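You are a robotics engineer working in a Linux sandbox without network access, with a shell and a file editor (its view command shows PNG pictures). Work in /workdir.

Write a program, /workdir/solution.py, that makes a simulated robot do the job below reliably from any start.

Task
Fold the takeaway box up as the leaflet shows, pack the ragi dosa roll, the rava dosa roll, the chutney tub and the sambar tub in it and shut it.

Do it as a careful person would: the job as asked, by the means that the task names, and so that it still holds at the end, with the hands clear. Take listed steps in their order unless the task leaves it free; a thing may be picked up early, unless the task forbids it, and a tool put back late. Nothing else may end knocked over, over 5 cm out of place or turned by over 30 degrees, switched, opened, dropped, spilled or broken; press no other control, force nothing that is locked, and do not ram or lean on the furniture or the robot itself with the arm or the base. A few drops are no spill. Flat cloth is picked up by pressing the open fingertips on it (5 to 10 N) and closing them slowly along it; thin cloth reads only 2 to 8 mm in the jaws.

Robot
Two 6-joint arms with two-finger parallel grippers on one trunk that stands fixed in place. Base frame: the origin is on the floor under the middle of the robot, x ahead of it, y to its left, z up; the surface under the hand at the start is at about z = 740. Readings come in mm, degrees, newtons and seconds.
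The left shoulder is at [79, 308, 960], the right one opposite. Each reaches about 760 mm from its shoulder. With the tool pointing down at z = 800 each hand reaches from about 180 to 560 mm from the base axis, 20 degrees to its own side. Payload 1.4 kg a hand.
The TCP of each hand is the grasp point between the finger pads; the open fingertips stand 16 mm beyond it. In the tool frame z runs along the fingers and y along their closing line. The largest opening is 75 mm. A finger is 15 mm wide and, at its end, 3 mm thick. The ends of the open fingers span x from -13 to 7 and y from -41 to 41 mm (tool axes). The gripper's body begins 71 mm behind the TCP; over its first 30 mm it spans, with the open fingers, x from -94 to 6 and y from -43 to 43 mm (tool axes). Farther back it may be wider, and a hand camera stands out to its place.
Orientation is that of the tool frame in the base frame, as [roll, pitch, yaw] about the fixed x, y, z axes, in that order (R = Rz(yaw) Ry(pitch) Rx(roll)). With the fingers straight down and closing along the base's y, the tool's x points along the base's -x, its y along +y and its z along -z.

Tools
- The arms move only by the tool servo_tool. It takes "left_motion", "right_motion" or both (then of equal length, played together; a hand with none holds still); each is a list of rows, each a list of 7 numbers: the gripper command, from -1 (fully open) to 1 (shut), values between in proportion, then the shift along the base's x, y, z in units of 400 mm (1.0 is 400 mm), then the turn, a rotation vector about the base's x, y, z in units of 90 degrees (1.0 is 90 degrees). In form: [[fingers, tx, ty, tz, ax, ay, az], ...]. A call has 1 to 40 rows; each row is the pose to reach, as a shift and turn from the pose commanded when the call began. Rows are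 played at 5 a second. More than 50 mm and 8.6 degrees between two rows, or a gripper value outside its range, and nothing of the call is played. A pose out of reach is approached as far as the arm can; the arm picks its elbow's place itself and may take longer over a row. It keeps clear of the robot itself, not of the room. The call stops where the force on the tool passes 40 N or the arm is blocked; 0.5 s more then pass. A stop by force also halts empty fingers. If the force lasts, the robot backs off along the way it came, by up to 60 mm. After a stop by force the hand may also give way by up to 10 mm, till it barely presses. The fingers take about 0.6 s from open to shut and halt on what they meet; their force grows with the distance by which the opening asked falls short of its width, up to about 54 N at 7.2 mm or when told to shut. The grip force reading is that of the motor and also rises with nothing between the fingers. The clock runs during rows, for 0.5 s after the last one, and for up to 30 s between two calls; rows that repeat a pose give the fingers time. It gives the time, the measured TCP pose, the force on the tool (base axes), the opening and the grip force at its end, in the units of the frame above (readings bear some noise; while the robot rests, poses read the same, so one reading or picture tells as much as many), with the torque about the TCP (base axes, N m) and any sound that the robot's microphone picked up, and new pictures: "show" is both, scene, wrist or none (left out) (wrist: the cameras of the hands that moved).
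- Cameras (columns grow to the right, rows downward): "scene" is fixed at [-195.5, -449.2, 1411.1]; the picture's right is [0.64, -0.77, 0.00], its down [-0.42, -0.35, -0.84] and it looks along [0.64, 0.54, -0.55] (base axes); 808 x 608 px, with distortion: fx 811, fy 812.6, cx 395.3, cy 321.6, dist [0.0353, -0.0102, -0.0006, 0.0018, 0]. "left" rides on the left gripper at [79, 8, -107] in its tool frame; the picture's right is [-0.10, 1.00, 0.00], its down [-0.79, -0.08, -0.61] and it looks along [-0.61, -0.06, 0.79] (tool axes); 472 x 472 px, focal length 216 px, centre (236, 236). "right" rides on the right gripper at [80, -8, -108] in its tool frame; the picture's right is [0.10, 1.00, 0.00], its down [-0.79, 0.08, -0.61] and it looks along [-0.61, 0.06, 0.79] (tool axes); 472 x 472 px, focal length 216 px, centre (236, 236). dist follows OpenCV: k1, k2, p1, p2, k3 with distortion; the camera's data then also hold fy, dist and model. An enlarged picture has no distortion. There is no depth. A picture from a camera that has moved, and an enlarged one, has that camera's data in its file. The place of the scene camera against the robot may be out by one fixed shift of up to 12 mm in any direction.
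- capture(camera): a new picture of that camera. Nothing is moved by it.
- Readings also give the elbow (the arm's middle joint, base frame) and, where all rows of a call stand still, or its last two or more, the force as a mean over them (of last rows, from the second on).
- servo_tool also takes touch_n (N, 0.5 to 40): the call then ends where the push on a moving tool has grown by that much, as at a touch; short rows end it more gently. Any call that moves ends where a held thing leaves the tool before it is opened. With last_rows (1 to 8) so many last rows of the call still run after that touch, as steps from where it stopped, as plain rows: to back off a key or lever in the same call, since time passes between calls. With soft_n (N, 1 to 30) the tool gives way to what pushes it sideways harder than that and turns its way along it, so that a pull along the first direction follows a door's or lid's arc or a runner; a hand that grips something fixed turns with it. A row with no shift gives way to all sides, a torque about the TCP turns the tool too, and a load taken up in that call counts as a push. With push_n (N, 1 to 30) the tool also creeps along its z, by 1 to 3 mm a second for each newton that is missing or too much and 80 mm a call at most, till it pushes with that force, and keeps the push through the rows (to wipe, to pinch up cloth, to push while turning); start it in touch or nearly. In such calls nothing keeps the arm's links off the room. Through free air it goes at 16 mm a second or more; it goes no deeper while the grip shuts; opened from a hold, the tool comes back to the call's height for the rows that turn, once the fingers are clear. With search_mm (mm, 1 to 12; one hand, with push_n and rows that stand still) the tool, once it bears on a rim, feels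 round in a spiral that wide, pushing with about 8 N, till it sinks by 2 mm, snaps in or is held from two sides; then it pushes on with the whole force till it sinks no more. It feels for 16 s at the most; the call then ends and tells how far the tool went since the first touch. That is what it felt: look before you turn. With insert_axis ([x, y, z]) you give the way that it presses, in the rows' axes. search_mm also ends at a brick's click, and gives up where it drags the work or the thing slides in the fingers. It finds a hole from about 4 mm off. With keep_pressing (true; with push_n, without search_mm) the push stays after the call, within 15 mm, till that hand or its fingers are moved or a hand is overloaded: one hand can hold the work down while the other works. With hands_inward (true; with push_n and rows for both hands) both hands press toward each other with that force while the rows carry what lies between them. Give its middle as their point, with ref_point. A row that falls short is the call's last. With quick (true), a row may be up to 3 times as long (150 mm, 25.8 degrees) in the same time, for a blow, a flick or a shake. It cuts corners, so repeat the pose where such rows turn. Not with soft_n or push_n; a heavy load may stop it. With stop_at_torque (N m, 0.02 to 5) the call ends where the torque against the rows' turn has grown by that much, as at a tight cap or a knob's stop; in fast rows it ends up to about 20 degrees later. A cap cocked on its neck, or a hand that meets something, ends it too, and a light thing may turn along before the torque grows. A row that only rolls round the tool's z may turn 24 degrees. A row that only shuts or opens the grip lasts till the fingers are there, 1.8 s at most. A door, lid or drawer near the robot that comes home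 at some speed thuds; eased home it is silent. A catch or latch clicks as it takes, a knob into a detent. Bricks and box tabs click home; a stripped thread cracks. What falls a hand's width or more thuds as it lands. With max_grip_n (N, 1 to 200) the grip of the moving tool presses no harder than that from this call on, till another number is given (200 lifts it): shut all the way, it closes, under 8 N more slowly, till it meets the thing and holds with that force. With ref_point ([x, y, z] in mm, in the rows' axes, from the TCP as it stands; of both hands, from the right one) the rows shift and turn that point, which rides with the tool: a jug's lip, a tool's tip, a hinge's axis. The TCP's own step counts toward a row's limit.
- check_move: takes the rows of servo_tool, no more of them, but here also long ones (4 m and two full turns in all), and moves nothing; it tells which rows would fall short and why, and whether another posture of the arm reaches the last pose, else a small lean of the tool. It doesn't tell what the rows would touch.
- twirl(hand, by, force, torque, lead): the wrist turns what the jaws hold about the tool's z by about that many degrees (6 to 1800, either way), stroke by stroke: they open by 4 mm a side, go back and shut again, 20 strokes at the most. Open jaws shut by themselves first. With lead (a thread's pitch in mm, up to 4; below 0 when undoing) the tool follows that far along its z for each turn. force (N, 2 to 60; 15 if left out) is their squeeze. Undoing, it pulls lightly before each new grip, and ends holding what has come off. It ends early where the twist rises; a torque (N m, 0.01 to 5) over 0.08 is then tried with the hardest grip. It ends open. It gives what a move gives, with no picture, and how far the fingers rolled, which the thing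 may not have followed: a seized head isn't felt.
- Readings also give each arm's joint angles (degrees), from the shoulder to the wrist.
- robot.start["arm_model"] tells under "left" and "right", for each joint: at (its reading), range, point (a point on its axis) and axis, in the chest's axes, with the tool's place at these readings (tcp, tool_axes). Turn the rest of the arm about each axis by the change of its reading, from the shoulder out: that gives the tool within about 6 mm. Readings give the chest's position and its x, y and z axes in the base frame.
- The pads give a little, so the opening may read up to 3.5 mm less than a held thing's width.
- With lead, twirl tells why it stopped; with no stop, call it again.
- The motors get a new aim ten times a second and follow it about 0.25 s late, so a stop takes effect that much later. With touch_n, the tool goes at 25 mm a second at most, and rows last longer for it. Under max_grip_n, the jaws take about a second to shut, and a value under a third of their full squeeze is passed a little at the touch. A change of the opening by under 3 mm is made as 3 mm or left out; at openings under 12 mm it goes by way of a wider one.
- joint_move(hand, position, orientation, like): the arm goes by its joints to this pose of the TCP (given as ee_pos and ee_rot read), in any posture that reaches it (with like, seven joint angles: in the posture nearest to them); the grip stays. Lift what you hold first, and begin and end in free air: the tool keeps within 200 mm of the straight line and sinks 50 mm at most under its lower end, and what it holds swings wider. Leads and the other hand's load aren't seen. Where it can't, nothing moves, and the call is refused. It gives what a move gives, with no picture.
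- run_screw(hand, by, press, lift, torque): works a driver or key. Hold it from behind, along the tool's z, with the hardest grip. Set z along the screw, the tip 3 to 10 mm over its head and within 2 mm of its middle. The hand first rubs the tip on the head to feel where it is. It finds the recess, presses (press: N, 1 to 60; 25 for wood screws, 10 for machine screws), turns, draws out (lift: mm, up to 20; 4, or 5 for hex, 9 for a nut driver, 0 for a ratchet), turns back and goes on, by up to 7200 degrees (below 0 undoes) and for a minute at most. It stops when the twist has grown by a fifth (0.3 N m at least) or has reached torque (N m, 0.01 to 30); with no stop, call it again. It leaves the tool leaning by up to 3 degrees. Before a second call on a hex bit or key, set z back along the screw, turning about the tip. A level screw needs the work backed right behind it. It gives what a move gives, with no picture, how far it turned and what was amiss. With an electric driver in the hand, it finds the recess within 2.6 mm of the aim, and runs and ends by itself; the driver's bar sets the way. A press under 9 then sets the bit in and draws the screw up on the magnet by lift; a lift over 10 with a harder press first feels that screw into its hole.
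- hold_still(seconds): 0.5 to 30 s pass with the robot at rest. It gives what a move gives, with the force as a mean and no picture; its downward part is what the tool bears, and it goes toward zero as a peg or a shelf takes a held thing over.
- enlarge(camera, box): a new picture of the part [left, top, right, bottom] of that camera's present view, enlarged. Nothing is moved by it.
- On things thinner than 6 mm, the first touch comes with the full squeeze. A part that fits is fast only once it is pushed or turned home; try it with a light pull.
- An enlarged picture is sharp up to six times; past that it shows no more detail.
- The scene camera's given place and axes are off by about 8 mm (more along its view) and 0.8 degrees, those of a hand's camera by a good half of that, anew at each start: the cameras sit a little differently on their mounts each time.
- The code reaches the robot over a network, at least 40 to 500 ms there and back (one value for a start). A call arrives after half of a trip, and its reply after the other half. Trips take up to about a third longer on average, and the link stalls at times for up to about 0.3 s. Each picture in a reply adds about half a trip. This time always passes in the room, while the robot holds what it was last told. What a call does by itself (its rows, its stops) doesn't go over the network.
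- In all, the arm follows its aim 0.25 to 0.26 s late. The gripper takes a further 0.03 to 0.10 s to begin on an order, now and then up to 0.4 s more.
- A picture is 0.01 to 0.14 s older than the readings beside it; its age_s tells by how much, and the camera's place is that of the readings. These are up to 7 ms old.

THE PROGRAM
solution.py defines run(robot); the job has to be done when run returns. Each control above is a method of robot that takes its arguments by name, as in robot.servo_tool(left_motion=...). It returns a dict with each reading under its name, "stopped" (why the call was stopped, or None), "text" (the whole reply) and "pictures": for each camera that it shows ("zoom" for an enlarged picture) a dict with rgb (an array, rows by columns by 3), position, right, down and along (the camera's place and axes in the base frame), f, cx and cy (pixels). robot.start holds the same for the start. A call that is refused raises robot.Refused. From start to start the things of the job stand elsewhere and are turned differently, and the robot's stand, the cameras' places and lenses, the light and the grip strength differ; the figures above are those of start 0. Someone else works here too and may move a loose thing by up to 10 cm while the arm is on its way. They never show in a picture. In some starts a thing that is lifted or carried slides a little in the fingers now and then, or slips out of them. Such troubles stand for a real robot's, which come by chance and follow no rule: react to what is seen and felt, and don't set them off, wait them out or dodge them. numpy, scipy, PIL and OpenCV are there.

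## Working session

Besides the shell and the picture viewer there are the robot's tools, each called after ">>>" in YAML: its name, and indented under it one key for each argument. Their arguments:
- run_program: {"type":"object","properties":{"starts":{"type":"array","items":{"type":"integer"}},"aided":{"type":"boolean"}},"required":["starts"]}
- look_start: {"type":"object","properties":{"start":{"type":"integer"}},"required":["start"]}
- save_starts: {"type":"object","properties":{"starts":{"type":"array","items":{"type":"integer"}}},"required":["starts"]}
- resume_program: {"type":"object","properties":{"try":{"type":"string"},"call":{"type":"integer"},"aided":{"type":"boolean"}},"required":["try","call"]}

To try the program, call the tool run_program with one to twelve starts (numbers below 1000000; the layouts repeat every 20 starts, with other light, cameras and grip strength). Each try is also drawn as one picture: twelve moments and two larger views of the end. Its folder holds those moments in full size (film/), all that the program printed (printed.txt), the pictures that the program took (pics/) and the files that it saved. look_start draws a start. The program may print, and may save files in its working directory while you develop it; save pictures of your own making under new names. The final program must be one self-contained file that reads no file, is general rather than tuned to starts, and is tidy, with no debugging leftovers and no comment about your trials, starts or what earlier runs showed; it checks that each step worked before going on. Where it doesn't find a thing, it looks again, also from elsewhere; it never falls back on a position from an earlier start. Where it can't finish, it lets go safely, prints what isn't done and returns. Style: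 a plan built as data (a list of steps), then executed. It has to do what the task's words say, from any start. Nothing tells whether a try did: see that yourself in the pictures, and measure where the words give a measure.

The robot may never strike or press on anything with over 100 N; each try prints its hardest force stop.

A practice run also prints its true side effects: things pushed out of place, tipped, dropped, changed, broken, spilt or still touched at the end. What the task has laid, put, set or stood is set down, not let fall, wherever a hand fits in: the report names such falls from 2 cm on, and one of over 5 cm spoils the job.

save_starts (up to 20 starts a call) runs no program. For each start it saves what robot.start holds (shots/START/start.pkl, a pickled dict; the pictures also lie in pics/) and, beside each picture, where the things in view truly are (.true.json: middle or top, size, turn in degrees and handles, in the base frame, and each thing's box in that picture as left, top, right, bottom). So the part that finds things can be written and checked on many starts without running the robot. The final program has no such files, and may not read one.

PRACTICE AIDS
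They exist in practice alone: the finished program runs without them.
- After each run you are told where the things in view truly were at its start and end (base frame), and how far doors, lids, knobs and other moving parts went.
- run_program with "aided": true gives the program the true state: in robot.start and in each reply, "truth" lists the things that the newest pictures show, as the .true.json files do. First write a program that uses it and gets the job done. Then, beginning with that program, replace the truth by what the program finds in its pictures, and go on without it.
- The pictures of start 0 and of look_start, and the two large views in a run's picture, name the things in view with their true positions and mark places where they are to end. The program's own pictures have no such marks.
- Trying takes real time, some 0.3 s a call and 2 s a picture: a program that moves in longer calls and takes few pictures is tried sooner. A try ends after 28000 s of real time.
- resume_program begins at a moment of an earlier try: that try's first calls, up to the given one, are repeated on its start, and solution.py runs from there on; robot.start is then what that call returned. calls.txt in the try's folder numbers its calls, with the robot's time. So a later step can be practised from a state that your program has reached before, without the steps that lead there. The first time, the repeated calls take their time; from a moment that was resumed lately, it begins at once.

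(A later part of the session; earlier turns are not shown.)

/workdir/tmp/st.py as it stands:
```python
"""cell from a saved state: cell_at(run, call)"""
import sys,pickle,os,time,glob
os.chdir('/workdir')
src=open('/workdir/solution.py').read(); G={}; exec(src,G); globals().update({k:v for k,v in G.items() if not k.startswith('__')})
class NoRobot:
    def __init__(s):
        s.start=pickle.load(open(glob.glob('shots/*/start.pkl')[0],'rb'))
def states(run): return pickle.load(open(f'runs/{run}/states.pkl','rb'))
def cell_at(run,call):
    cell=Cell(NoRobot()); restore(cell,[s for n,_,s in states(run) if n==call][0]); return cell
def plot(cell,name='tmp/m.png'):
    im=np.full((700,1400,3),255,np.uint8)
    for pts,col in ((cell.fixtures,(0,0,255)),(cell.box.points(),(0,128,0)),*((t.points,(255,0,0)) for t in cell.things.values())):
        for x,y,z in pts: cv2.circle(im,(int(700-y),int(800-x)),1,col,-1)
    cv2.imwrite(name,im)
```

```bash
cd /workdir; cat s/e_cell.py
```

```text
# ------------------------------------------------------------ the workplace

GOOD = 14.0  # margin with which a planned move counts as safe
STAND = 165.0  # the robot's stand reaches out this far over the table
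UNSEEN = 530.0  # the hands go no farther out before the table has been seen
SWEEPS = (0, 60, -50)  # how far to the side the hands look the table over, time after time
SURE = 0.6  # how well a picture has to bear the box out


def fan(leans, azimuths=range(0, 360, 30), cameras=range(0, 360, 30)):
    """Tool axes that point down, or lean from that, in every direction."""
    ways = [(0, 0)] * (0 in leans) + [(lean, a) for lean in leans if lean for a in azimuths]
    lean, azimuth, camera = np.array([(*way, c) for way in ways for c in cameras], float).T
    return aim(mix(-UP, heading(azimuth), lean), heading(camera)), lean


class Cell:
    """The robot, and what it knows of the table before it."""

    def __init__(self, robot):
        self.robot, self.arms = robot, Arms(robot)
        self.box, self.level, self.table_edge = None, TABLE, 0.0
        self.things, self.packed = {}, {}  # those on the table, and the (u, v, turn) of those in the box
        self.fixtures = np.array(list(itertools.product([UNSEEN], range(-700, 701, 20), TABLE + np.arange(0, 360, 20))))
        self.mirrored = False  # whether the blank lay with its front wall to the right
        self.cameras = {}  # each hand's tint and mount
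        self.retries = 0  # how often the present piece of work has been tried in vain
        self.blind = []  # hands and postures from which the box was not recognised
        self.last_had = None  # where to look first for a thing that is neither among those on the table nor in the box

    def contents(self, box=None):
        box = box or self.box
        return {name: Thing(name, *box.at(u, v)[:2], box.yaw + yaw, TABLE + CARD) for name, (u, v, yaw) in self.packed.items()}

    def loads(self):
        return {**self.things, **self.contents()}

    def forget(self, name, place):
        self.things.pop(name, None), self.packed.pop(name, None)
        self.last_had = np.r_[place[:2], TABLE]

    def clutter(self, *without):
        """Points on all that is neither the box nor in it."""
        return np.vstack([self.fixtures] + [thing.points for name, thing in self.things.items() if name not in without])

    def tree(self, box=None, without=()):
        box_points = [] if box is None else [box.points(without)]
        return cKDTree(np.vstack([self.clutter()] + box_points))

    def travel(self, hand, tip, R, width):
        self.arms.travel(hand, tip, R, width, self.tree(self.box), self.level)

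    def park(self, *hands):
        for hand in hands or HANDS:
            if norm(self.arms.sent(hand)[0] - PARKED[hand][0]) > 5:
                self.travel(hand, *PARKED[hand], self.arms.jaws[hand])

    def vantage(self, hand, points, wanted, distances=(300, 360, 420), camera=180):
        """Bring a hand's camera to where it sees these points along a wanted direction; False if it can't."""
        R = np.tile(fan((0, 10, 20, 30, 40, 50), range(0, 360, 20))[0], (len(distances), 1, 1))
        distance = np.repeat(distances, len(R) // len(distances))
        sight = mix(R[..., 2], -R[..., 0], 11)
        eyes = (points.min(axis=0) + points.max(axis=0)) / 2 - times(distance, sight)
        tips = eyes - R @ CAMERA
        balls, margin = body(hand, tips, R, OPEN)
        tree = cKDTree(np.vstack([self.tree(self.box).data, points]))
        room = np.minimum(arm_gap(balls, self.arms.balls(OTHER[hand])), clearance(balls, tree) - 15)
        margin = np.minimum(np.minimum(margin, room), tips[:, 2] - self.level - 60)
        x, y, z = np.moveaxis((points[::len(points) // 80 + 1] - eyes[:, None]) @ R, -1, 0)
        shown = ((x < 0.14 * z) & (x > -0.55 * z) & (np.abs(y) < 0.8 * z - 0.6 * x)).mean(axis=1)
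        score = 80 * shown - 40 * norm(sight - wanted) + 4 * R[..., 0] @ heading(camera) - 0.08 * distance
        best = np.argmax(score + 10 * np.minimum(margin, 15))
        if margin[best] > 5:
            self.arms.travel(hand, tips[best], R[best], OPEN, tree, self.level)
        return margin[best] > 5

    def picture(self, hand):
        picture = self.robot.capture(camera=hand)["pictures"][hand]
        return picture, hand, self.arms.joints(hand), self.arms.balls(OTHER[hand])

    def look(self, hand):
        return View(*self.picture(hand), *self.cameras[hand])

    def sweep(self, offset):
        """Pictures of the whole table."""
        pictures = []
        for hand, s in zip(HANDS, (1, -1)):
            self.park(OTHER[hand])
            for x, y in ((560, 430 + offset), (290, 430 + offset), (290, 110 + offset), (560, 110 + offset)):
                row = np.linspace([x, s * y - 300, TABLE], [x, s * y + 300, TABLE], 21)
                if self.vantage(hand, row, unit(row[10] - [230, s * (0.8 * y + 30), 1120]), (340 + 0.2 * x,)):
                    pictures.append(self.picture(hand))
        self.park()
        return pictures

    def explore(self, offset):
        """Find the blank, the things and the leaflet, and learn from the blank how cameras and joints are off."""
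        self.box, pictures, views = None, self.sweep(offset), []
        for hand in HANDS:
            tint = tint_of([picture for picture, by, _, _ in pictures if by == hand])
            own = [picture for picture in pictures if picture[1] == hand]
            mounts = np.array([View(*picture, tint, np.zeros(3)).mount_error() for picture in own])
            self.cameras[hand] = tint, np.ma.median(np.ma.masked_invalid(mounts), axis=0).filled(0)
            views += [View(*picture, *self.cameras[hand]) for picture in own]
        card = [(from_above(views, lambda view: view.card - 0.5, TABLE), stencil(420, blank_shape))]
        guess, found = match(card, range(0, 360, 5))[0], []
        for place in (guess, match(card, guess[2] + np.arange(150, 211, 5))[0]):
            box = calibrate(Box(*place, TABLE), views)
            found.append((likeness(box, views), box))
        self.box = calibrate(max(found, key=lambda pair: pair[0])[1], views)
        self.take_stock(views)
        for hand, s in zip(HANDS, (1, -1)):
            for azimuth, camera in ((-90, 90), (-20, 270)):
                if self.vantage(hand, self.box.points(), mix(-UP, heading(s * azimuth), 35), (280, 320), s * camera):
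                    views.append(self.look(hand))
            self.park(hand)
        self.box = calibrate(self.box, views)
        if min(fits(self.box, view) for view in views) < SURE:
            raise Trouble("the pictures do not agree on where the blank lies")
        self.take_stock(views)

    def take_stock(self, views):
        missing = [name for name in LOOKS if not self.spot(name, views, 0.43)]
        known = np.vstack([self.box.points()] + [thing.points for thing in self.things.values()])
        self.table_edge, self.fixtures = read_table(views, known)
        if missing:
            raise Trouble(f"the {missing[0]} is not to be seen")

    def spot(self, name, views, least=0.5):
        """Note where the pictures show a thing, on the table or in the box; False if they don't."""
        known = self.loads()
        place, score = spot(name, views, [known[other].foot[:2] for other in known if other != name and "platter" not in (name, other)])
        note("spot", name[:4], place, round(float(score), 2), quiet=True)
        if score < least:
            return False
        box, platter = self.box, self.things.get("platter")
        u, v, _ = (np.r_[place[:2], TABLE] - box.origin) @ np.column_stack([box.U, box.V, UP])
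        self.things.pop(name, None), self.packed.pop(name, None)
        if abs(u) < SIDE_U and abs(v) < END_V and box.angles["inner wall"] > 60:
            self.packed[name] = u, v, place[2] - box.yaw
        else:
            on_platter = name != "platter" and platter and norm(place[:2] - platter.foot[:2]) < 70
            self.things[name] = Thing(name, *place, TABLE + (4 if on_platter else 0))
        return True

    def seek(self, name):
        """Look for a thing from above: where it was last had, then all over the table."""
        points = self.last_had + 110 * heading(np.arange(0, 360, 30))
        for hand in sorted(HANDS, key=lambda hand: norm(self.last_had - SHOULDER[hand])):
            found = self.vantage(hand, points, -UP, (290, 340)) and self.spot(name, [self.look(hand)])
            self.park(hand)
            if found:
                return
        for offset in SWEEPS:
            if self.spot(name, [View(*picture, *self.cameras[picture[1]]) for picture in self.sweep(offset)], 0.43):
                return
        raise Trouble(f"the {name} is not to be seen")

    def survey(self, loose=(), former=None, thorough=False):
        """Look the box over from both sides, and from farther off if it is not as expected or things went wrong.

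        former: the box before the last piece of work, which may have come to nothing.
        """
        guesses, views = [self.box] + ([former.moved(*self.box.place)] if former else []), []
        for distances, lean in (((300, 360, 420), 30), ((440,), 12), ((400,), 45)):
            for hand in HANDS:
                toward = unit((self.box.origin - SHOULDER[hand]) * [0.4, 1, 0])
                if self.vantage(hand, np.vstack([box.points() for box in guesses]), mix(-UP, toward, lean), distances):
                    views.append(self.look(hand))
                self.park(hand)
            if thorough and lean == 30:
                continue
            self.box = find_again(guesses, views, loose)
            note_box("survey", self, views)
            support = [fits(self.box, view) for view in views] or [0]
            if min(support) > 0.75:
                break
            locked = min(guesses[0].angles[name] for name in FRONT_CREASES) > 75
            guesses, loose = guesses + [self.box], [*loose, *(LID_CREASES if locked else ALL_CREASES)]
        if np.mean(support) < SURE + 0.05:
            self.box = guesses[0]
            raise Trouble("the box cannot be made out")
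        for name in PLACES:
            if self.box.angles["back wall"] > 25 and self.box.angles["lid"] < 50:
                self.spot(name, views)

    def confirm(self, hand, *loose, held=None, sure=SURE):
        """See from where a hand stands now just how the box lies to it."""
        for _ in range(2):
            fit, box, bias = self.recognise(self.look(hand), loose, held)
            if fit >= sure - 0.04 * min(self.retries, 4) and norm(box.origin - self.box.origin) < 30:
                self.box, self.arms.bias[hand] = box, bias
                return
            self.arms.go(hand, (None,), rest=4, carrying=held is not None)
        self.blind.append((hand, self.arms.command[hand]))
        raise Trouble("the box is not where it was")

    def recognise(self, view, loose, held):
        """How well the box fits one picture, the box so fitted, and the error of the camera's place."""
        others = [thing.points for thing in self.contents().values() if self.box.angles["lid"] < 50]
        view.hide(np.vstack(others + [view.eye if held is None else held]), 10)
        found = []
        for sprung in [[]] + [[{name: self.box.angles[name] + np.arange(-27, 10, 3)} for name in loose]] * bool(loose):
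            view.shift(-view.error)
            box = refine(scan(self.box, [view], sprung), [view], (12, 9, 7, 5, 4, 3), dict.fromkeys(loose, 4.0), drift=10)
            note_box("confirm", self, [view], box)
            found.append((fits(box, view) - 0.08 * len(found), box, view.error[3:]))
            if found[0][0] > 0.75:
                break
        return max(found, key=lambda option: option[0])

    def retreat(self):
        """Let go, take both hands away from whatever they are at, and park them."""
        arms, tree = self.arms, self.tree(self.box)
        for hand in sorted(HANDS, key=lambda hand: -arms.pose(hand)[0][2]):
            tip, R = arms.pose(hand)
            gripping = arms.grip(hand) > 1 and arms.width(hand) > 0.8
            width = min(arms.width(hand) + 26 * gripping, OPEN)
            ways = unit([-R[:, 2], UP - R[:, 2], UP, *(UP + heading(a) for a in range(0, 360, 45))])
            balls, margin = body(hand, tip + times([[25], [50], [75]], ways), R * np.ones((3, len(ways), 1, 1)), width)
            room = np.minimum(clearance(balls, tree), arm_gap(balls, arms.balls(OTHER[hand]))).clip(max=25).mean(axis=0)
            if not gripping and clearance(body(hand, tip, R, width)[0], tree) > 40 and tip[2] > self.level + 60:
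                continue
            for way in ways[np.argsort(-room - 3 * np.minimum(margin.min(axis=0), 0) + np.arange(len(ways)).clip(max=3) * 2)][:4]:
                with contextlib.suppress(Trouble):
                    arms.go(hand, (arms.pose(hand)[0], R, width), step=15, rest=3, max_grip_n=200)
                    arms.go(hand, (tip + 75 * way,), step=15)
                    break
        for hand in HANDS * 2:
            with contextlib.suppress(Trouble):
                self.park(hand)
        while self.blind:
            hand, posture = self.blind.pop()
            BARRED[hand].append(posture)

    def free(self, box, poses):
        """Room round the box at each of these (x, y, yaw), and whether the table bears it there."""
        local = (box.points()[::5] - box.origin) @ np.column_stack([box.U, box.V, UP])
        x, y, yaw = np.asarray(poses, float).T
        tree, room = self.tree(), np.full(len(x), 30.0)
        for u, v, z in local:
            points = np.c_[x + u * cos(yaw) - v * sin(yaw), y + u * sin(yaw) + v * cos(yaw), np.full(len(x), self.level + z)]
            room = np.minimum.reduce([room, tree.query(points, distance_upper_bound=30)[0], points[:, 0] - STAND + 60 * (z < 15)])
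        borne = x - SIDE_U * np.abs(cos(yaw)) - END_V * np.abs(sin(yaw)) - self.table_edge + 30
        return np.minimum(room, borne)


def judge(hand, tips, R, widths, forces, tree):
    """Balls that a hand sweeps in a piece of work, as it is and as it is commanded, and its least margin."""
    balls, margin = body(hand, tips, R, widths)
    aimed, aimed_margin = body(hand, *pushing(hand, tips, R, forces), widths)
    least = min(margin.min(), aimed_margin.min() + 8, clearance(balls, tree).min() * 2)
    return np.concatenate([balls, aimed]), least


class Hold:
    """One hand's shut fingers pressing the box to the table, or standing as a stop for it, while the other works."""
    AXES, LEANS = fan((0, 15, 28, 40))
    HOVER = 85

    def __init__(self, cell, box, hand, spots, work, weight, later=(), push=0 * UP, facing=0 * UP):
        """facing: for a stop, the way from it to the box."""
        self.cell, self.hand, self.weight, self.box, self.aside = cell, hand, weight, box, -10 * facing
        tips = np.repeat(box.at(*np.transpose(spots), CARD * (1 - norm(facing))), len(self.AXES), axis=0)
        R = np.tile(self.AXES, (len(spots), 1, 1))
        tips += times(overhang(R), UP)
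        balls = body(hand, tips, R, 0)[0]
        over = np.maximum(balls[..., 2] - cell.level - WALL - CARD, 0)
        girth = np.sqrt(np.maximum(RADII ** 2 - over ** 2, 0))
        back = np.maximum(overhang(R, facing), np.max(((balls - tips[:, None]) @ facing + girth) * (girth > 0), axis=1))
        tips -= times(back, facing)
        cost = np.tile(self.LEANS, len(spots)) * 0.3 + np.repeat(np.arange(len(spots)), len(self.AXES)) + 0.4 * back * norm(facing)
        balls, margin = body(hand, tips, R, 0)
        self.margin = -100.0
        keep = margin > 0
        if not keep.any():
            return
        tips, R, cost, balls, margin = tips[keep], R[keep], cost[keep], balls[keep], margin[keep]
        aimed_tips, aimed_R = pushing(hand, tips, R, -weight * UP - push)
        aimed, aimed_margin = body(hand, aimed_tips, aimed_R, 0)
        tree = cKDTree(np.vstack([cell.clutter()] + [state.points(without=("base",)) for state in (box, *later)]))
        margin = np.minimum(margin + 10, aimed_margin + 15)
        for lift in (45, self.HOVER):
            margin = np.minimum(margin, 3 * body(hand, tips + self.aside + UP * lift, R, 0)[1] + 3)
        for sweep in (balls, aimed):
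            margin[margin > 0] = np.minimum(margin[margin > 0], arm_gap(sweep[margin > 0], work) + 10)
        for lift in (0, 30, 60, self.HOVER):
            margin[margin > 0] = np.minimum(margin[margin > 0], 2 * clearance(balls[margin > 0] + self.aside + UP * lift, tree, True))
        best = np.argmax(np.minimum(margin, 26) - cost - 0.12 * norm(aimed_tips - tips) - 100 * (margin <= 0))
        self.margin, self.tip, self.R = margin[best], tips[best], R[best]

    def against(self, push):
        """The row that holds the box against the other hand's push."""
        return pushing(self.hand, self.tip, self.R, -self.weight * UP - 0.6 * push * [1, 1, 0])

    def down(self, sure=SURE):
        cell, hand = self.cell, self.hand
        cell.travel(hand, self.tip + self.aside + UP * self.HOVER, self.R, 0)
        cell.confirm(hand, sure=sure)
        shift, spin = self.box.change_to(cell.box)
        tip = spin @ self.tip + shift
        cell.arms.go(hand, (tip + self.aside + UP * 40,), (tip + self.aside + UP * 8,), (tip + UP * 8,), step=16)
        cell.arms.go(hand, pushing(hand, tip - UP * 2, self.R, -7 * UP), step=5, rest=1)
        self.tip = cell.arms.pose(hand)[0]
        cell.arms.go(hand, self.against(0 * UP), step=8)

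    def off(self):
        self.cell.park(OTHER[self.hand])
        tip = self.cell.arms.pose(self.hand)[0]
        self.cell.arms.go(self.hand, (tip, self.R), (tip + UP * 8,), (tip + self.aside + UP * 10,), (tip + self.aside + UP * self.HOVER,), step=16)


class Lane:
    """The upright plane across a crease, in which a hand pushes a panel over: x runs inward, z up."""

    def __init__(self, cell, hand, crease, inward, camera):
        self.cell, self.hand, self.crease, self.inward = cell, hand, crease, inward
        self.camera, self.hold = camera, None
        self.drag = 0.0  # the push that it takes to lower the hand through free air

    def point(self, x, z):
        return self.crease + times(x, self.inward) + times(z, UP)

    def pose(self, x, z, lean, width, finger=-1):
        """The hand's pose with its outer (-1) or inner (1) finger at a point."""
        R = aim(mix(-UP, self.inward, lean), self.camera * np.cross(self.inward, UP))
        return self.point(x, z) - times(finger * width / 2, mix(self.inward, UP, lean)), R

    def judge(self, rows, tree):
        """Rate rows of (x, z, lean, opening, push inward, push up)."""
        x, z, lean, width, push, lift = np.array(rows, float).T
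        return judge(self.hand, *self.pose(x, z, lean, width), width, times(push, self.inward) + times(lift, UP), tree)

    def finger(self, finger=-1):
        tip, R = self.cell.arms.pose(self.hand)
        return tip + finger * R[:, 1] * np.sign(R[:, 1] @ self.inward) * self.cell.arms.width(self.hand) / 2

    def where(self, finger=-1):
        offset = self.finger(finger) - self.crease
        return np.array([offset @ self.inward, offset[2]])

    def felt(self, finger=-1):
        force = self.cell.arms.force(self.hand, self.finger(finger))
        return np.array([force @ self.inward, force[2] + self.drag])

    def stroke(self, rows, finger=-1, step=9, rest=0, **options):
        """Go through rows of (x, z, lean, opening, push inward, push up) in one go."""
        forces = [self.inward * row[4] + UP * (row[5] - self.drag) for row in rows]
        paths = {self.hand: [(*pushing(self.hand, *self.pose(*row[:4], finger), force, self.point(*row[:2])), row[3])
                             for row, force in zip(rows, forces)]}
        if self.hold:
            paths[self.hold.hand] = [self.hold.against(force) for force in forces]
        self.cell.arms.move(paths, step, rest, **options)
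        trace(self, finger)

    def put(self, x, z, lean, width, force=(0, 0), **options):
        self.stroke([(x, z, lean, width, *force)], **options)

    def track(self, x, z, lean, width, least, most, finger=-1, rest=0):
        """Go to a point, making up for the force met so far, within bounds."""
        self.put(x, z, lean, width, np.clip(self.felt(finger), least, most), finger=finger, rest=rest)

    def feel_table(self, x, lean, width):
        """Lower the outer finger to the table, and count heights from there."""
        below = overhang(self.pose(x, 0, lean, width)[1]) * (width == 0)
        self.put(x, below + 23, lean, width, step=20)
        readings = []
        for z in below + np.arange(18, -17, -2):
            self.put(x, z, lean, width, rest=1)
            readings.append((self.where()[1] - z, -self.felt()[1]))
            lag, push = readings[-1] - np.median(readings, axis=0)
            if lag > 1.3 and push > 3:
                break
        self.crease = self.crease + UP * (self.where()[1] - below)
        self.drag = np.median(readings, axis=0)[1]


class WallGrip:
    """A hand gripping a standing wall, to shift or tilt the box by it."""

    def __init__(self, cell, box, hands, walls, motion, work=None):
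        """motion: the turns and shifts, as (R, t), that the box is to go through."""
        self.cell, self.margin, best = cell, -100.0, -1e9
        turns, shifts = map(np.array, zip(*motion))
        for wall, along in walls:
            _, crease, away, _ = PANELS[wall]
            flat = np.add(crease, np.multiply(away, 28)) + along * np.abs(away[::-1])
            tip = box.on(wall, flat) if wall != "front wall" else box.at(along, -EAR_V, 27)
            line = box.U * away[1] - box.V * away[0]
            tree = cell.tree(box, without=(wall, "wall top", "inner wall") if wall == "front wall" else (wall,))
            for hand, camera, lean in itertools.product(hands, (1, -1), (0, 15, -15, 30, -30)):
                R = aim(mix(-UP, line, lean), camera * line)
                before, margin = body(hand, tip - np.outer((0, 30, 65), R[:, 2]), R * np.ones((3, 1, 1)), 44)
                balls, on_way = body(hand, turns @ tip + shifts, turns @ R, 10)
                after = body(hand, turns[-1] @ (tip - 60 * R[:, 2]) + shifts[-1], turns[-1] @ R, 30)[1]
                margin = min(margin.min(), on_way.min(), after)
                if margin < 0:
                    continue
                others = body(OTHER[hand], *PARKED[OTHER[hand]], OPEN)[0] if work is None else work
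                margin = min(margin + 5, arm_gap(balls, others).min() + 10, 2 * clearance(before, tree).min() + 10)
                score = min(margin, 30) - 0.25 * abs(lean) - 0.02 * abs(along)
                if score > best:
                    best, self.margin, self.hand, self.tip, self.R, self.box = score, margin, hand, tip, R, box
                    self.thickness = 9 if wall == "front wall" else CARD

    def take(self):
        cell, hand = self.cell, self.hand
        cell.travel(hand, self.tip - 65 * self.R[:, 2], self.R, 44)
        cell.confirm(hand)
        shift, spin = self.box.change_to(cell.box)
        self.tip, self.R = spin @ self.tip + shift, spin @ self.R
        cell.arms.go(hand, (self.tip - 50 * self.R[:, 2], self.R), (self.tip,), step=25)
        cell.arms.go(hand, (None, None, 0), rest=3)
        if not 0.8 < cell.arms.width(hand) < self.thickness + 4:
            raise Trouble("the wall is not in the jaws")

    def let_go(self):
        tip, R = self.cell.arms.sent(self.hand)
        self.cell.arms.go(self.hand, (tip, R, 32), rest=2)
        self.cell.arms.go(self.hand, (tip - 65 * R[:, 2],), step=25)
```

```bash
cd /workdir; cat s/g_plan.py s/b_box.py s/z_dev.py
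```

```text
# ---------------------------------------------------------------- the plan

# A step works on its parts, in the order that suits the hands, till each one's progress has reached the aim.
# If that fails in so many tries, the least will do. place: where the box had best stand, front wall to the left.
# undone: tells whether later work has spoilt the step, so that it has to be done again.
Step = collections.namedtuple("Step", "what work parts progress aim least tries place undone", defaults=[lambda cell: False])
SETBACKS = 5  # how often the plan may go back


def angle(cell, name):
    return cell.box.angles[name]


def front_rolled(cell, name):
    rolled = min(cell.box.angles[crease] + 15 * (crease != "front wall") for crease in FRONT_CREASES)
    return rolled if cell.arms.clicks >= 2 else min(rolled, 82)


def back_raised(cell, name):
    return min(cell.box.angles["back wall"], cell.box.angles["lid"] + 12)


def back_fell(cell):
    return angle(cell, "back wall") < 20 and not cell.packed


def lid_lowered(cell, name):
    angles = cell.box.angles
    allowance = 10 * (lid_turn(cell.box) > 143)  # so far down, a wing is hard to see, and splayed wide unless it is inside
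    return min(angles["back wall"] + 8, angles["lid"] + 36, *(angles[name] + allowance for name in panels("wing")))


def lid_sprang_up(cell):
    return lid_turn(cell.box) < 160 and lid_lowered(cell, "lid") < 76


def lid_shut(cell, name):
    total = lid_turn(cell.box)
    allowance = np.clip(6 * (total - 171), 20, 45)  # the lower the lid, the flatter what is left outside has to lie
    return min(total - 90, *(cell.box.angles[name] + allowance for name in ("lid flap", *panels("wing"))))


def packed(cell, name):
    return -misplacement(cell, name)


def panels(ending):
    return [name for name in NAMES if name.endswith(ending)]


PLAN = [
    Step("stand the side walls up", SideFold, panels("side"), angle, 84, 78, 9, (390, 40, 170)),
    Step("fold the four ears in", ear_fold, panels("ear"), angle, 82, 76, 7, (390, 40, 180)),
    Step("roll the front wall over the ears", FrontFold, ["front wall"], front_rolled, 84, 80, 8, (390, 40, 180)),
    Step("raise the back wall and the lid", BackFold, ["back wall"], back_raised, 32, 18, 5, (390, 100, 180), back_fell),
    Step("fold the lid's wings", wing_fold, panels("wing"), angle, 62, 52, 7, (365, 0, 270)),
    Step("fold the lid's flap", flap_fold, ["lid flap"], angle, 60, 50, 7, (365, 0, 270)),
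    *(Step(f"pack the {name}", pack, [name], packed, -11, -22, 7, (365, 0, 270)) for name in PLACES),
    Step("lower the lid, wings inside", Lower, ["lid"], lid_lowered, 83, 80, 7, (385, 0, 268), lid_sprang_up),
    Step("shut the lid, flap inside", Shut, ["lid"], lid_shut, 87, 84, 7, None),
]


def carry_out(cell, index):
    """Do a step of the plan, looking at the box after each try; tells with which step to go on."""
    step = PLAN[index]
    tries = dict.fromkeys(step.parts, step.tries)
    BARRED.update({hand: [] for hand in HANDS})
    while todo := [part for part in step.parts if tries[part] and step.progress(cell, part) < step.aim]:
        def best_work(box):
            return max(((step.work(cell, box, part), part) for part in todo), key=lambda pair: pair[0].margin)

        work, part, former, troubled = None, todo[0], cell.box, False
        note_state(cell, step.what)
        try:
            cell.retries = step.tries - tries[part]
            work, part = arrange(cell, best_work, step.place)
            cell.retries = step.tries - tries[part]
            work.run()
            cell.park()
        except Trouble as trouble:
            print(f"{part}: {trouble}")
            troubled = True
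            cell.retreat()
        tries[part] -= 1
        try:
            cell.survey(work.loose if work else (), former, troubled or tries[part] < step.tries - 2)
        except Trouble as trouble:
            print(f"looking at the box: {trouble}")
            cell.retreat()
            cell.survey(work.loose if work else (), former, True)
        if part in PLACES and part not in cell.loads():
            cell.seek(part)
        note(f"{cell.arms.reading['t']:.0f}s", AB(part), f"{step.progress(cell, part):.0f}", *([f"({TRUTH[part]['now']:.0f})"] if "now" in TRUTH.get(part, {}) else []), same_line=True)
        for earlier in range(index):
            if PLAN[earlier].undone(cell):
                return earlier
    if min(step.progress(cell, part) for part in step.parts) < step.least:
        raise Trouble("it did not come out as it should")
    return index + 1


def run(robot):
    cell, done, setbacks = Cell(robot), 0, 0
    try:
        for offset in SWEEPS:
            try:
                cell.explore(offset)
                break
            except Trouble as trouble:
                print(f"looking round: {trouble}")
                cell.retreat()
        else:
            raise Trouble("the things of the job were not found")
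        cell.mirrored = abs(wrap(cell.box.yaw)) < 90
        while done < len(PLAN):
            before, done = done, carry_out(cell, done)
            setbacks += done < before
            if setbacks > SETBACKS:
                raise Trouble("the work keeps coming undone")
        print("The box is folded, packed and shut.")
    except Trouble as trouble:
        cell.retreat()
        print(f"Stopped, as {trouble}. Not done: " + "; ".join(step.what for step in PLAN[done:]))

# ----------------------------------------------------------------- the box

# In the box's frame u runs across and v toward the lid, from the middle of the base.
CARD = 3.0
SIDE_U, END_V, EAR_V, WALL = 91.6, 96.5, 93.2, 53.1
LID_V, FLAP_V, WING_U = 149.6, 332.8, 87.0


def panel_table():
    """name: (parent, point on the crease, direction away from the crease, outline), all as it lies flat."""
    def strip(u0, v0, u1, v1):
        return [(-u0, v0), (u0, v0), (u1, v1), (-u1, v1)]

    table = {
        "base": (None, (0, 0), (0, 1), strip(SIDE_U, -END_V, SIDE_U, END_V)),
        "front wall": ("base", (0, -END_V), (0, -1), strip(93.5, -END_V, 93.5, -149.7)),
        "wall top": ("front wall", (0, -149.7), (0, -1), strip(89.5, -149.7, 89.5, -156.3)),
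        "inner wall": ("wall top", (0, -156.3), (0, -1), strip(89.5, -156.3, 86.5, -207.5)),
        "back wall": ("base", (0, END_V), (0, 1), strip(92, END_V, 92, LID_V)),
        "lid": ("back wall", (0, LID_V), (0, 1), strip(WING_U, LID_V, WING_U, FLAP_V)),
        "lid flap": ("lid", (0, FLAP_V), (0, 1), strip(82, FLAP_V, 70, 377)),
    }
    for s, side in SIDES.items():
        table[f"{side} side"] = ("base", (s * SIDE_U, 0), (s, 0),
                                 [(s * SIDE_U, -94), (s * 144.8, -94), (s * 144.8, 94), (s * SIDE_U, 94)])
        wing = [(WING_U, 155), (110, 167), (125, 184), (133, 204), (133, 307), (WING_U, 325)]
        table[f"{side} lid wing"] = ("lid", (s * WING_U, 0), (s, 0), [(s * u, v) for u, v in wing])
        for t, end in ENDS.items():
            ear = [(95, EAR_V), (143, EAR_V), (143, 133), (133, 153), (95, 153)]
            table[f"{side} {end} ear"] = (f"{side} side", (0, t * EAR_V), (0, t), [(s * u, t * v) for u, v in ear])
    return table


SIDES, ENDS = {1: "right", -1: "left"}, {-1: "front", 1: "back"}
PANELS = panel_table()
NAMES = list(PANELS)
PARENTS = [NAMES.index(parent or "base") for parent, _, _, _ in PANELS.values()]
CREASES = np.array([(*crease, 0.0) for _, crease, _, _ in PANELS.values()])
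CREASE_LINES = np.array([(away[1], -away[0], 0.0) for _, _, away, _ in PANELS.values()])


def signs(name):
    """On which side of the base a panel hangs, along u and along v."""
    return np.sign(np.mean(PANELS[name][3], axis=0)).astype(int).tolist()


def spread(outline, step=10):
    """Points all over a convex outline."""
    outline = np.array(outline, np.float32)
    rim = [np.linspace(a, b, int(norm(b - a) / step) + 1, endpoint=False)
           for a, b in zip(outline, np.roll(outline, -1, axis=0))]
    grid = itertools.product(*(np.arange(lo + step, hi, step) for lo, hi in zip(outline.min(0), outline.max(0))))
    inside = [p for p in grid if cv2.pointPolygonTest(outline, (float(p[0]), float(p[1])), False) > 0]
    return np.vstack(rim + [np.reshape(inside, (-1, 2))])


PANEL_POINTS = {name: spread(panel[3]) for name, panel in PANELS.items()}


class Box:
    """Where the box stands and how far each panel is folded."""

    def __init__(self, x, y, yaw, level, angles=None):
        self.origin, self.yaw, self.place = np.array([x, y, level], float), yaw, np.array([x, y, yaw], float)
        self.U, self.V = heading(yaw), heading(yaw + 90)
        self.angles, self.cache = {**dict.fromkeys(PANELS, 0.0), **(angles or {})}, None

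    def moved(self, x, y, yaw):
        return Box(x, y, yaw, self.origin[2], self.angles)

    def folded(self, angles):
        return Box(*self.origin[:2], self.yaw, self.origin[2], {**self.angles, **angles})

    def at(self, u, v, z=0.0):
        return self.origin + times(u, self.U) + times(v, self.V) + times(z, UP)

    def frames(self):
        """For each panel, the shift and axes that take its flat (u, v, 0) into the room."""
        if self.cache is None:
            bends = turn(CREASE_LINES, [self.angles[name] for name in NAMES])
            shifts, axes = [self.origin + UP * CARD / 2], [np.column_stack([self.U, self.V, UP])]
            for parent, crease, bend in zip(PARENTS[1:], CREASES[1:], bends[1:]):
                axes.append(axes[parent] @ bend)
                shifts.append(shifts[parent] + (axes[parent] - axes[-1]) @ crease)
            self.cache = np.array(shifts), np.array(axes)
        return self.cache

    def frame(self, name):
        return [part[NAMES.index(name)] for part in self.frames()]

    def on(self, name, flat):
        shift, axes = self.frame(name)
        return shift + np.asarray(flat, float) @ axes[:, :2].T

    def points(self, without=()):
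        return np.vstack([self.on(name, PANEL_POINTS[name]) for name in PANELS if name not in without])

    def change_to(self, other):
        """Shift and turn that take points on this box to the same points on the other."""
        spin = turn(UP, other.yaw - self.yaw)
        return other.origin - spin @ self.origin, spin

# development aids (not part of the final program)
import pickle
np.set_printoptions(precision=1, suppress=True, linewidth=200)
TRUTH, FRESH, SHOTS, LOG, DETAIL, CELLS = {}, set(), [], [], [], []
AB = lambda n: "".join(w[0] for w in n.split())


def absorb(reply):
    if "truth" in reply:
        FRESH.clear()
    for t in reply.get("truth", []):
        n = t["name"].replace("takeaway box ", ""); TRUTH[n] = t; FRESH.add(n)


def note(*words, quiet=False, same_line=False):
    f = lambda w: f"{w:.0f}" if isinstance(w, float) and abs(w) > 1 else {AB(k): round(v) for k, v in w.items()} if isinstance(w, dict) else w
    line = " ".join(str(f(w)) for w in words)
    DETAIL.append(f"[{len(LOG) + len(SHOTS)} t={CELLS[-1].arms.reading['t']:.0f}] " + line)
    if not quiet:
        print(line, end=" | " if same_line else "\n")


def true_angles():
    return " ".join(f"{AB(n)}={t['now']:.0f}" for n, t in sorted(TRUTH.items()) if n in FRESH and "now" in t and abs(t["now"]) > 1.6)


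def note_box(tag, cell, views, box=None):
    box, b = box or cell.box, TRUTH.get("takeaway box")
    miss = np.r_[box.origin[:2] - b["centre"][:2], wrap(box.yaw - b["yaw"])] if b else ""
    parts = [f"{AB(n)}={a:.0f}" + (f"({TRUTH[n]['now']:.0f})" if n in FRESH and abs(TRUTH[n]["now"] - a) > 3 else "")
             for n, a in box.angles.items() if n != "base" and (abs(a) > 3 or n in FRESH and abs(TRUTH[n]["now"]) > 3)]
    note(tag, box.place.round(), miss, [round(float(fits(box, v)), 2) for v in views], *([views[0].error] if tag == "confirm" else []), *parts, quiet=True)
    SHOTS[-1]["fit"] = (box.place, box.angles)


def trace(lane, finger):
    note("   lane %.0f,%.0f F%.0f,%.0f" % (*lane.where(finger), *lane.felt(finger)), true_angles(), quiet=True)


_play, _picture, _init = Arms.play, Cell.picture, Cell.__init__
def _logged(self, rows, *a):
    reading = self.reading
    try:
        return _play(self, rows, *a)
    finally:
        absorb(self.reading)
        LOG.append((rows, {k: v for k, v in self.reading.items() if k not in ("pictures", "text")}))
def _shot(cell, hand):
    out = _picture(cell, hand)
    SHOTS.append(dict(n=len(LOG) + len(SHOTS), args=({k: v for k, v in out[0].items() if k != "rgb"}, *out[1:]), lens=dict(cell.cameras), known=dict(TRUTH), fresh=set(FRESH), zeros={h: z.copy() for h, z in ZEROS.items()},
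                      box=cell.box and (cell.box.place, cell.box.angles), packed=dict(cell.packed)))
    return out
class Spy:
    def __init__(self, robot): self.robot = robot
    def __getattr__(self, name): return getattr(self.robot, name)
    def capture(self, **k):
        reply = self.robot.capture(**k); absorb(reply); return reply
def _made(cell, robot):
    _init(cell, Spy(robot)); CELLS.append(cell); absorb(robot.start)
Arms.play, Cell.picture, Cell.__init__ = _logged, _shot, _made


def state(cell):
    return dict(box=cell.box and (cell.box.place, cell.box.angles), things={n: (*t.foot[:2], t.yaw, t.foot[2]) for n, t in cell.things.items()}, packed=dict(cell.packed),
                fixtures=cell.fixtures, table_edge=cell.table_edge, mirrored=cell.mirrored, cameras=dict(cell.cameras), zeros={h: z.copy() for h, z in ZEROS.items()})
def restore(cell, s):
    cell.box = Box(*s["box"][0], TABLE, s["box"][1]); cell.things = {n: Thing(n, *t) for n, t in s["things"].items()}
    cell.packed, cell.fixtures, cell.table_edge, cell.cameras = dict(s["packed"]), s["fixtures"], s["table_edge"], s["cameras"]
    cell.mirrored = s["mirrored"]
    for h in HANDS: ZEROS[h][:] = s["zeros"][h]
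STATES = []
def note_state(cell, tag):
    STATES.append((len(LOG) + len(SHOTS), tag, state(cell)))


_run = run
def run(robot):
    try:
        _run(robot)
    finally:
        pickle.dump(LOG, open("log.pkl", "wb")); pickle.dump(SHOTS, open("shots.pkl", "wb")); pickle.dump(STATES, open("states.pkl", "wb"))
        open("detail.txt", "w").write("\n".join(DETAIL) + "\n")
```

```bash
cd /workdir; for s in 143 151 159; do echo == $s; cat runs/106_start$s/printed.txt | head -30; grep -nE "pack|held|  at |spot" runs/106_start$s/detail.txt | grep -A100 -m1 "pack " | head -50; done; cat tmp/lg2.py tmp/lg3.py
```

```text
== 143
127s ls 89 (88) | 219s rs 90 (89) | 276s rfe 88 (90) | 331s lbe 79 (79) | 385s lbe 92 (91) | 463s lfe 85 (86) | 530s rbe 40 (41) | 582s rbe 91 (89) | 693s fw 88 (90) | 753s bw 45 (45) | 837s llw 47 (45) | 910s llw 79 (78) | 1000s rlw 77 (78) | 1055s lf 62 (59) | ragi dosa roll: stopped in row 4 (right hand): the held thing left the tool; the commanded pose is now the measured one
1108s rdr -1000 | 1146s rdr -8 | 1188s rdr -3 | 1265s ct -3 | 1309s st -4 | 1372s l 95 (65) | 1428s l 75 (78) | 1489s l 90 (92) | The box is folded, packed and shut.
279:[540 t=1055] pack ragi dosa roll right 31 [ 0.3 -0.  -1. ] [ 0.5 -0.  10.2]
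280:[542 t=1061] spot ragi [ 335.5 -333.8  126.5] 0.87
281:[544 t=1063] spot ragi [ 335.7 -333.6  126.5] 0.88
282:[547 t=1069]   held 27.9 3.1
284:[563 t=1103] spot ragi [ 328.4 -337.7  129.5] 0.47
285:[563 t=1103] spot rava [ 321.  -350.5  160. ] 0.07
286:[563 t=1103] spot chut [ 340.3 -337.7    0. ] 0.27
287:[563 t=1103] spot samb [520.  572.5   0. ] 0.63
288:[565 t=1106] spot ragi [ 329.  -330.   129.5] 0.63
291:[566 t=1108] pack ragi dosa roll right 32 [ 0.3 -0.  -1. ] [ 0.5 -0.  10.2]
292:[568 t=1111] spot ragi [ 333.5 -328.7  129.5] 0.84
293:[570 t=1112] spot ragi [ 333.9 -327.9  129.5] 0.84
294:[573 t=1119]   held 27.7 3.3
296:[578 t=1126]   at 27.5 2.9 [ 0.1  0.1 -2.8]
298:[587 t=1146] spot ragi [363.2 -21.7  83. ] 0.64
299:[587 t=1146] spot rava [336.  -20.   92.5] 0.07
300:[587 t=1146] spot chut [372.   4.   0.] 0.11
301:[587 t=1146] spot samb [519.4 574.6   0. ] 0.58
304:[587 t=1146] pack rava dosa roll right 20 [ 0.2  0.1 -1. ] [0.3 0.2 7. ]
305:[589 t=1150] spot rava [ 370.5 -382.3  123. ] 0.89
306:[591 t=1152] spot rava [ 370.1 -382.4  123. ] 0.89
307:[594 t=1158]   held 27.5 3.9
309:[599 t=1167]   at 27.5 3.4 [0.2 0.1 0. ]
311:[608 t=1188] spot ragi [363.  -22.4  80. ] 0.65
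312:[608 t=1188] spot rava [366.5  27.9  80. ] 0.77
313:[608 t=1188] spot chut [352.   4.   0.] 0.18
314:[608 t=1188] spot samb [519.5 574.6   0. ] 0.64
317:[608 t=1188] pack chutney tub left 6 [-0.  -0.5 -0.9] [ 0.  -2.5  9.7]
318:[610 t=1221] spot chut [209.6 432.    0. ] 0.84
319:[612 t=1223] spot chut [210.6 431.3   0. ] 0.83
320:[615 t=1229]   held 54.7 7.3
322:[621 t=1242]   at 54.7 7.0 [ 2.   1.4 -3. ]
324:[630 t=1265] spot ragi [362.7 -22.3  81.5] 0.67
325:[630 t=1265] spot rava [368.4  26.2  78.5] 0.76
326:[630 t=1265] spot chut [414.   80.2   0. ] 0.8
327:[630 t=1265] spot samb [518.2 572.7   0. ] 0.61
330:[630 t=1265] pack sambar tub left 20 [ 0.  0. -1.] [0. 0. 7.]
331:[632 t=1270] spot samb [517.3 580.8   0. ] 1
332:[634 t=1272] spot samb [516.9 581.5   0. ] 1
333:[637 t=1278]   held 54.9 7.6
335:[642 t=1287]   at 54.4 11.3 [-0.1  0.4 -4.1]
337:[651 t=1309] spot ragi [359.8 -21.1  81.5] 0.67
338:[651 t=1309] spot rava [365.6  26.5  78.5] 0.75
339:[651 t=1309] spot chut [412.   80.2   0. ] 0.82
340:[651 t=1309] spot samb [343.9  88.9   0. ] 1
== 151
right side: stopped in row 7 (left hand): the force on the tool passed its limit at 40 N (the readings are from after the stop); the commanded pose is now the measured one
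96s rs 2 (0) | right side: stopped in row 8 (left hand): the force on the tool passed its limit at 40 N (the readings are from after the stop); the commanded pose is now the measured one
142s rs 2 (0) | 234s ls 91 (91) | right side: the finger slipped off the wall's edge
338s rs -1 (0) | 439s rs 92 (91) | 503s lfe 85 (87) | 555s rfe 5 (8) | 614s rfe 92 (92) | 677s lbe 87 (87) | 747s rbe 32 (32) | 802s rbe 91 (90) | 927s fw 87 (90) | 1010s bw 44 (46) | 1092s rlw 75 (74) | 1167s llw 39 (41) | 1246s llw 75 (75) | 1351s lf 57 (56) | 1450s lf 64 (63) | 1512s rdr -5 | rava dosa roll: stopped in row 11 (right hand): the held thing left the tool; the commanded pose is now the measured one
1565s rdr -1000 | rava dosa roll: the rava dosa roll is not in the jaws
1652s rdr -1000 | 1742s rdr -1 | 1790s ct -1 | 1845s st -2 | 1893s l 100 (66) | 1955s l 90 (91) | The box is folded, packed and shut.
329:[678 t=1468] pack ragi dosa roll right 19 [ 0.2 -0.1 -1. ] [ 0.3 -0.2  7. ]
330:[680 t=1470] spot ragi [ 310.8 -558.1   62.5] 0.9
331:[682 t=1472] spot ragi [ 310.3 -559.1   62.5] 0.89
332:[686 t=1480]   held 27.0 4.5
334:[691 t=1489]   at 27.0 4.2 [ 0.3 -0.  -0.7]
336:[700 t=1512] spot ragi [360.7 -55.1  89.5] 0.7
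337:[700 t=1512] spot rava [348.  300.  129.5] 0.05
338:[700 t=1512] spot chut [353.8 326.6   0. ] 0.47
339:[700 t=1512] spot samb [581.3 332.8   0. ] 0.81
342:[700 t=1512] pack rava dosa roll right 27 [ 0.1 -0.3 -1. ] [ 0.1 -0.5 10.2]
343:[702 t=1516] spot rava [ 339.7 -505.9   59. ] 0.87
344:[704 t=1518] spot rava [ 339.7 -506.3   59. ] 0.86
345:[707 t=1524]   held 28.0 3.6
347:[722 t=1565] spot ragi [360.5 -55.5  89.5] 0.69
348:[722 t=1565] spot rava [ 361.5 -110.2   89.5] 0.52
349:[722 t=1565] spot chut [353.4 325.9   0. ] 0.71
350:[722 t=1565] spot samb [580.  337.3   0. ] 0.9
354:[730 t=1584] pack rava dosa roll left 24 [ 0.4 -0.2 -0.9] [ 1.4 -0.7 11.6]
355:[732 t=1588] spot rava [ 371.  -106.8   89.5] 0.75
356:[734 t=1590] spot rava [ 371.3 -107.2   89.5] 0.74
357:[739 t=1599]   held 23.8 1.0
360:[760 t=1652] spot ragi [409.7 149.5 133. ] 0.53
361:[760 t=1652] spot rava [314.3 372.1  96. ] 0.62
362:[760 t=1652] spot chut [352.  330.1   0. ] 0.69
363:[760 t=1652] spot samb [357.7 377.9   0. ] 0.13
367:[768 t=1682] pack rava dosa roll left 16 [ 0.  -0.2 -1. ] [0.  0.  8.8]
368:[770 t=1684] spot rava [312.4 374.5  97.5] 0.81
369:[772 t=1686] spot rava [313.  374.5  99. ] 0.8
370:[776 t=1694]   held 23.4 2.0
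372:[781 t=1702]   at 23.4 1.4 [ 0.5  0.7 -0.3]
374:[796 t=1742] spot ragi [363.1 -51.8  91. ] 0.64
375:[796 t=1742] spot rava [372.3  -7.   91. ] 0.72
376:[796 t=1742] spot chut [353.2 334.6   0. ] 0.29
377:[796 t=1742] spot samb [582.1 340.1   0. ] 0.85
380:[796 t=1742] pack chutney tub left 41 [ 0.  0. -1.] [0. 0. 7.]
381:[798 t=1749] spot chut [352.  329.3   0. ] 0.82
382:[800 t=1751] spot chut [352.  329.9   0. ] 0.81
383:[803 t=1757]   held 55.0 5.2
385:[808 t=1766]   at 54.8 10.4 [ 0.1  0.1 -1.2]
387:[817 t=1790] spot ragi [360.6 -55.5  86.5] 0.59
388:[817 t=1790] spot rava [369.6  -8.   89.5] 0.75
389:[817 t=1790] spot chut [405.3  48.    0. ] 0.81
390:[817 t=1790] spot samb [576.9 339.4   0. ] 0.74
393:[817 t=1790] pack sambar tub left 27 [ 0. -0. -1.] [0. 0. 7.]
394:[819 t=1797] spot samb [580.  334.3   0. ] 1
395:[821 t=1799] spot samb [582.1 334.2   0. ] 1
396:[824 t=1805]   held 54.4 10.6
398:[830 t=1820]   at 54.4 10.0 [ 0.3  0.4 -3.4]
400:[839 t=1845] spot ragi [357.3 -55.7  86. ] 0.58
401:[839 t=1845] spot rava [366.8  -7.9  89.5] 0.75
== 159
right side: stopped in row 3 (right hand): the force on the tool passed its limit at 40 N (the readings are from after the stop); the commanded pose is now the measured one
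139s rs 10 (6) | 207s rs 90 (88) | 299s ls 88 (89) | 355s lfe 86 (87) | 402s rfe 8 (9) | 454s rfe 93 (90) | 509s lbe 84 (85) | 571s rbe 28 (27) | 621s rbe 89 (90) | 727s fw 90 (90) | 785s bw 43 (44) | 864s llw 78 (77) | 940s rlw 42 (49) | 993s rlw 75 (75) | 1044s lf 63 (63) | ragi dosa roll: the box is not where it was
1106s rdr -1000 | 1145s rdr -4 | rava dosa roll: stopped in row 8 (right hand): the held thing left the tool; the commanded pose is now the measured one
1192s rdr -1000 | 1233s rdr -7 | 1275s ct -2 | 1314s st -1 | 1357s l 95 (65) | lid: the right hand fell short
1408s l 56 (55) | 1465s l 89 (91) | The box is folded, packed and shut.
302:[580 t=1044] pack ragi dosa roll right 16 [ 0.2  0.1 -1. ] [0.3 0.1 7. ]
303:[582 t=1047] spot ragi [ 318.8 -434.6  101. ] 0.88
304:[584 t=1049] spot ragi [ 319.4 -433.8  102.5] 0.87
305:[587 t=1055]   held 27.7 3.1
308:[596 t=1068]   at 27.7 3.5 [ 0.3 -0.1 -2. ]
310:[611 t=1100] spot ragi [507.2 406.2 121.5] 0.09
311:[611 t=1100] spot rava [ 305.2 -376.5   99. ] 0.63
312:[611 t=1100] spot chut [520.  385.5   0. ] 0.58
313:[611 t=1100] spot samb [211.7 500.1   0. ] 0.26
314:[613 t=1104] spot ragi [ 313.7 -436.4  102.5] 0.76
317:[614 t=1106] pack ragi dosa roll right 17 [ 0.4  0.1 -0.9] [1.4 0.3 7. ]
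318:[616 t=1108] spot ragi [ 319.2 -433.2  102.5] 0.83
319:[618 t=1110] spot ragi [ 320.8 -432.2  102.5] 0.84
320:[622 t=1116]   held 26.7 4.8
322:[627 t=1126]   at 26.7 4.8 [ 1.1  0.6 -3.8]
324:[636 t=1145] spot ragi [338.  -58.2  78.5] 0.77
325:[636 t=1145] spot rava [312.  -48.   67.5] 0.06
326:[636 t=1145] spot chut [513.8 380.2   0. ] 0.33
327:[636 t=1145] spot samb [212.  496.8   0. ] 0.27
330:[636 t=1145] pack rava dosa roll right 11 [-0.  0. -1.] [0. 0. 7.]
331:[638 t=1148] spot rava [ 307.5 -375.7   99. ] 0.9
332:[640 t=1150] spot rava [ 308.1 -375.7   99. ] 0.9
333:[643 t=1155]   held 27.7 2.7
335:[660 t=1192] spot ragi [338.9 -56.8  80. ] 0.76
336:[660 t=1192] spot rava [ 330.3 -157.8   85. ] 0.83
337:[660 t=1192] spot chut [520.  386.4   0. ] 0.59
338:[660 t=1192] spot samb [210.6 497.8   0. ] 0.27
341:[660 t=1192] pack rava dosa roll left 27 [ 0.2 -0.2 -1. ] [ 0.3 -0.4 10.2]
342:[662 t=1199] spot rava [ 324.5 -168.6   86.5] 0.87
343:[664 t=1200] spot rava [ 324.7 -169.4   86.5] 0.88
344:[667 t=1206]   held 28.1 3.6
346:[672 t=1213]   at 28.1 3.4 [ 0.2 -0.9 -1.8]
348:[681 t=1233] spot ragi [337.9 -58.2  78.5] 0.72
349:[681 t=1233] spot rava [346.7  -7.1  78.5] 0.79
350:[681 t=1233] spot chut [515.1 381.3   0. ] 0.29
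351:[681 t=1233] spot samb [212. 499.   0.] 0.25
354:[681 t=1233] pack chutney tub left 34 [ 0.  0. -1.] [0. 0. 7.]
355:[683 t=1239] spot chut [515.7 389.9   0. ] 0.8
356:[685 t=1240] spot chut [513.6 392.    0. ] 0.82
357:[688 t=1245]   held 55.4 8.0
359:[693 t=1254]   at 55.4 8.3 [ 0.4  0.1 -3.3]
361:[702 t=1275] spot ragi [337.9 -58.8  78.5] 0.73
362:[702 t=1275] spot rava [346.1  -8.7  80. ] 0.78
363:[702 t=1275] spot chut [390.  35.   0.] 0.79
364:[702 t=1275] spot samb [208.4 497.8   0. ] 0.29
367:[702 t=1275] pack sambar tub left 26 [ 0.  0. -1.] [0. 0. 7.]
368:[704 t=1279] spot samb [202. 504.   0.] 1
369:[706 t=1281] spot samb [200.  503.6   0. ] 1
370:[709 t=1286]   held 55.1 5.8
372:[714 t=1294]   at 55.1 5.7 [ 0.  -0.1 -0.3]
import sys
exec(open('/workdir/tmp/st.py').read())
run=sys.argv[1]; L=pickle.load(open(f'runs/{run}/log.pkl','rb'))
a,b=float(sys.argv[2]),float(sys.argv[3]); names=sys.argv[4:]
S=states(run)
for h in HANDS: ZEROS[h][:]=S[-1][2]['zeros'][h]
A=Arms.__new__(Arms); A.bias={h:np.zeros(3) for h in HANDS}; A.command={}
for rows,r in L:
    A.reading=r
    for h in rows: A.command[h]=inverse(h,*rows[h][-1][:2])[0]
    if not a<=r['t']<=b: continue
    o=f"{r['t']:.0f}"
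    for h in rows:
        p,R=A.pose(h); o+=f" {h[0]}[{len(rows[h])}] cmd{rows[h][-1][0].round().astype(int)} at{p.round().astype(int)} f{A.force(h,p).round().astype(int)} w{r[h+'_width']:.0f}"
    T={t['name'].replace('takeaway box ',''):t for t in r.get('truth',[])}
    if 'takeaway box' in T: t=T['takeaway box']; o+=f" B{t['centre'][0]:.0f},{t['centre'][1]:.0f},{t['yaw']:.0f},{t['tilt']}"
    for n,t in T.items():
        ab=''.join(w[0] for w in n.split())
        if ab in names and 'now' in t: o+=f" {ab}{t['now']:.0f}"
    print(o,(r['stopped'] or '')[:50],r.get('heard','') or '')
exec(open('/workdir/tmp/st.py').read())
run=sys.argv[1]; spans=np.array(sys.argv[2:],float).reshape(-1,2)
L=pickle.load(open(f'runs/{run}/log.pkl','rb'))
S=states(run)
for h in HANDS: ZEROS[h][:]=S[-1][2]['zeros'][h]
A=Arms.__new__(Arms); A.bias={h:np.zeros(3) for h in HANDS}; A.command={}
for rows,r in L:
    A.reading=r
    for h in rows: A.command[h]=inverse(h,*rows[h][-1][:2])[0]
    if not any(a<=r['t']<=b for a,b in spans): continue
    o=f"{r['t']:.0f}"
    for h in rows:
        p,R=A.pose(h); o+=f" {h[0]} cmd{rows[h][-1][0].round().astype(int)} at{p.round().astype(int)} f{A.force(h,p).round().astype(int)} w{r[h+'_width']:.0f} g{r[h+'_finger_force']:.1f}"
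        if len(rows)==1: o+=f" z{R[:,2]} y{R[:,1]}"
    for t in r.get('truth',[]):
        if 'roll' in t['name'] or 'tub' in t['name'] or t['name']=='takeaway box':
            o+=f" {t['name'][:3]}{np.round(t['centre']).astype(int)}"+(f"/{t['tilt']}" if t['tilt'] else '')
    print(o.replace('  ',' ').replace('[ ','['),(r['stopped'] or '')[:50],r.get('heard','') or '')
```

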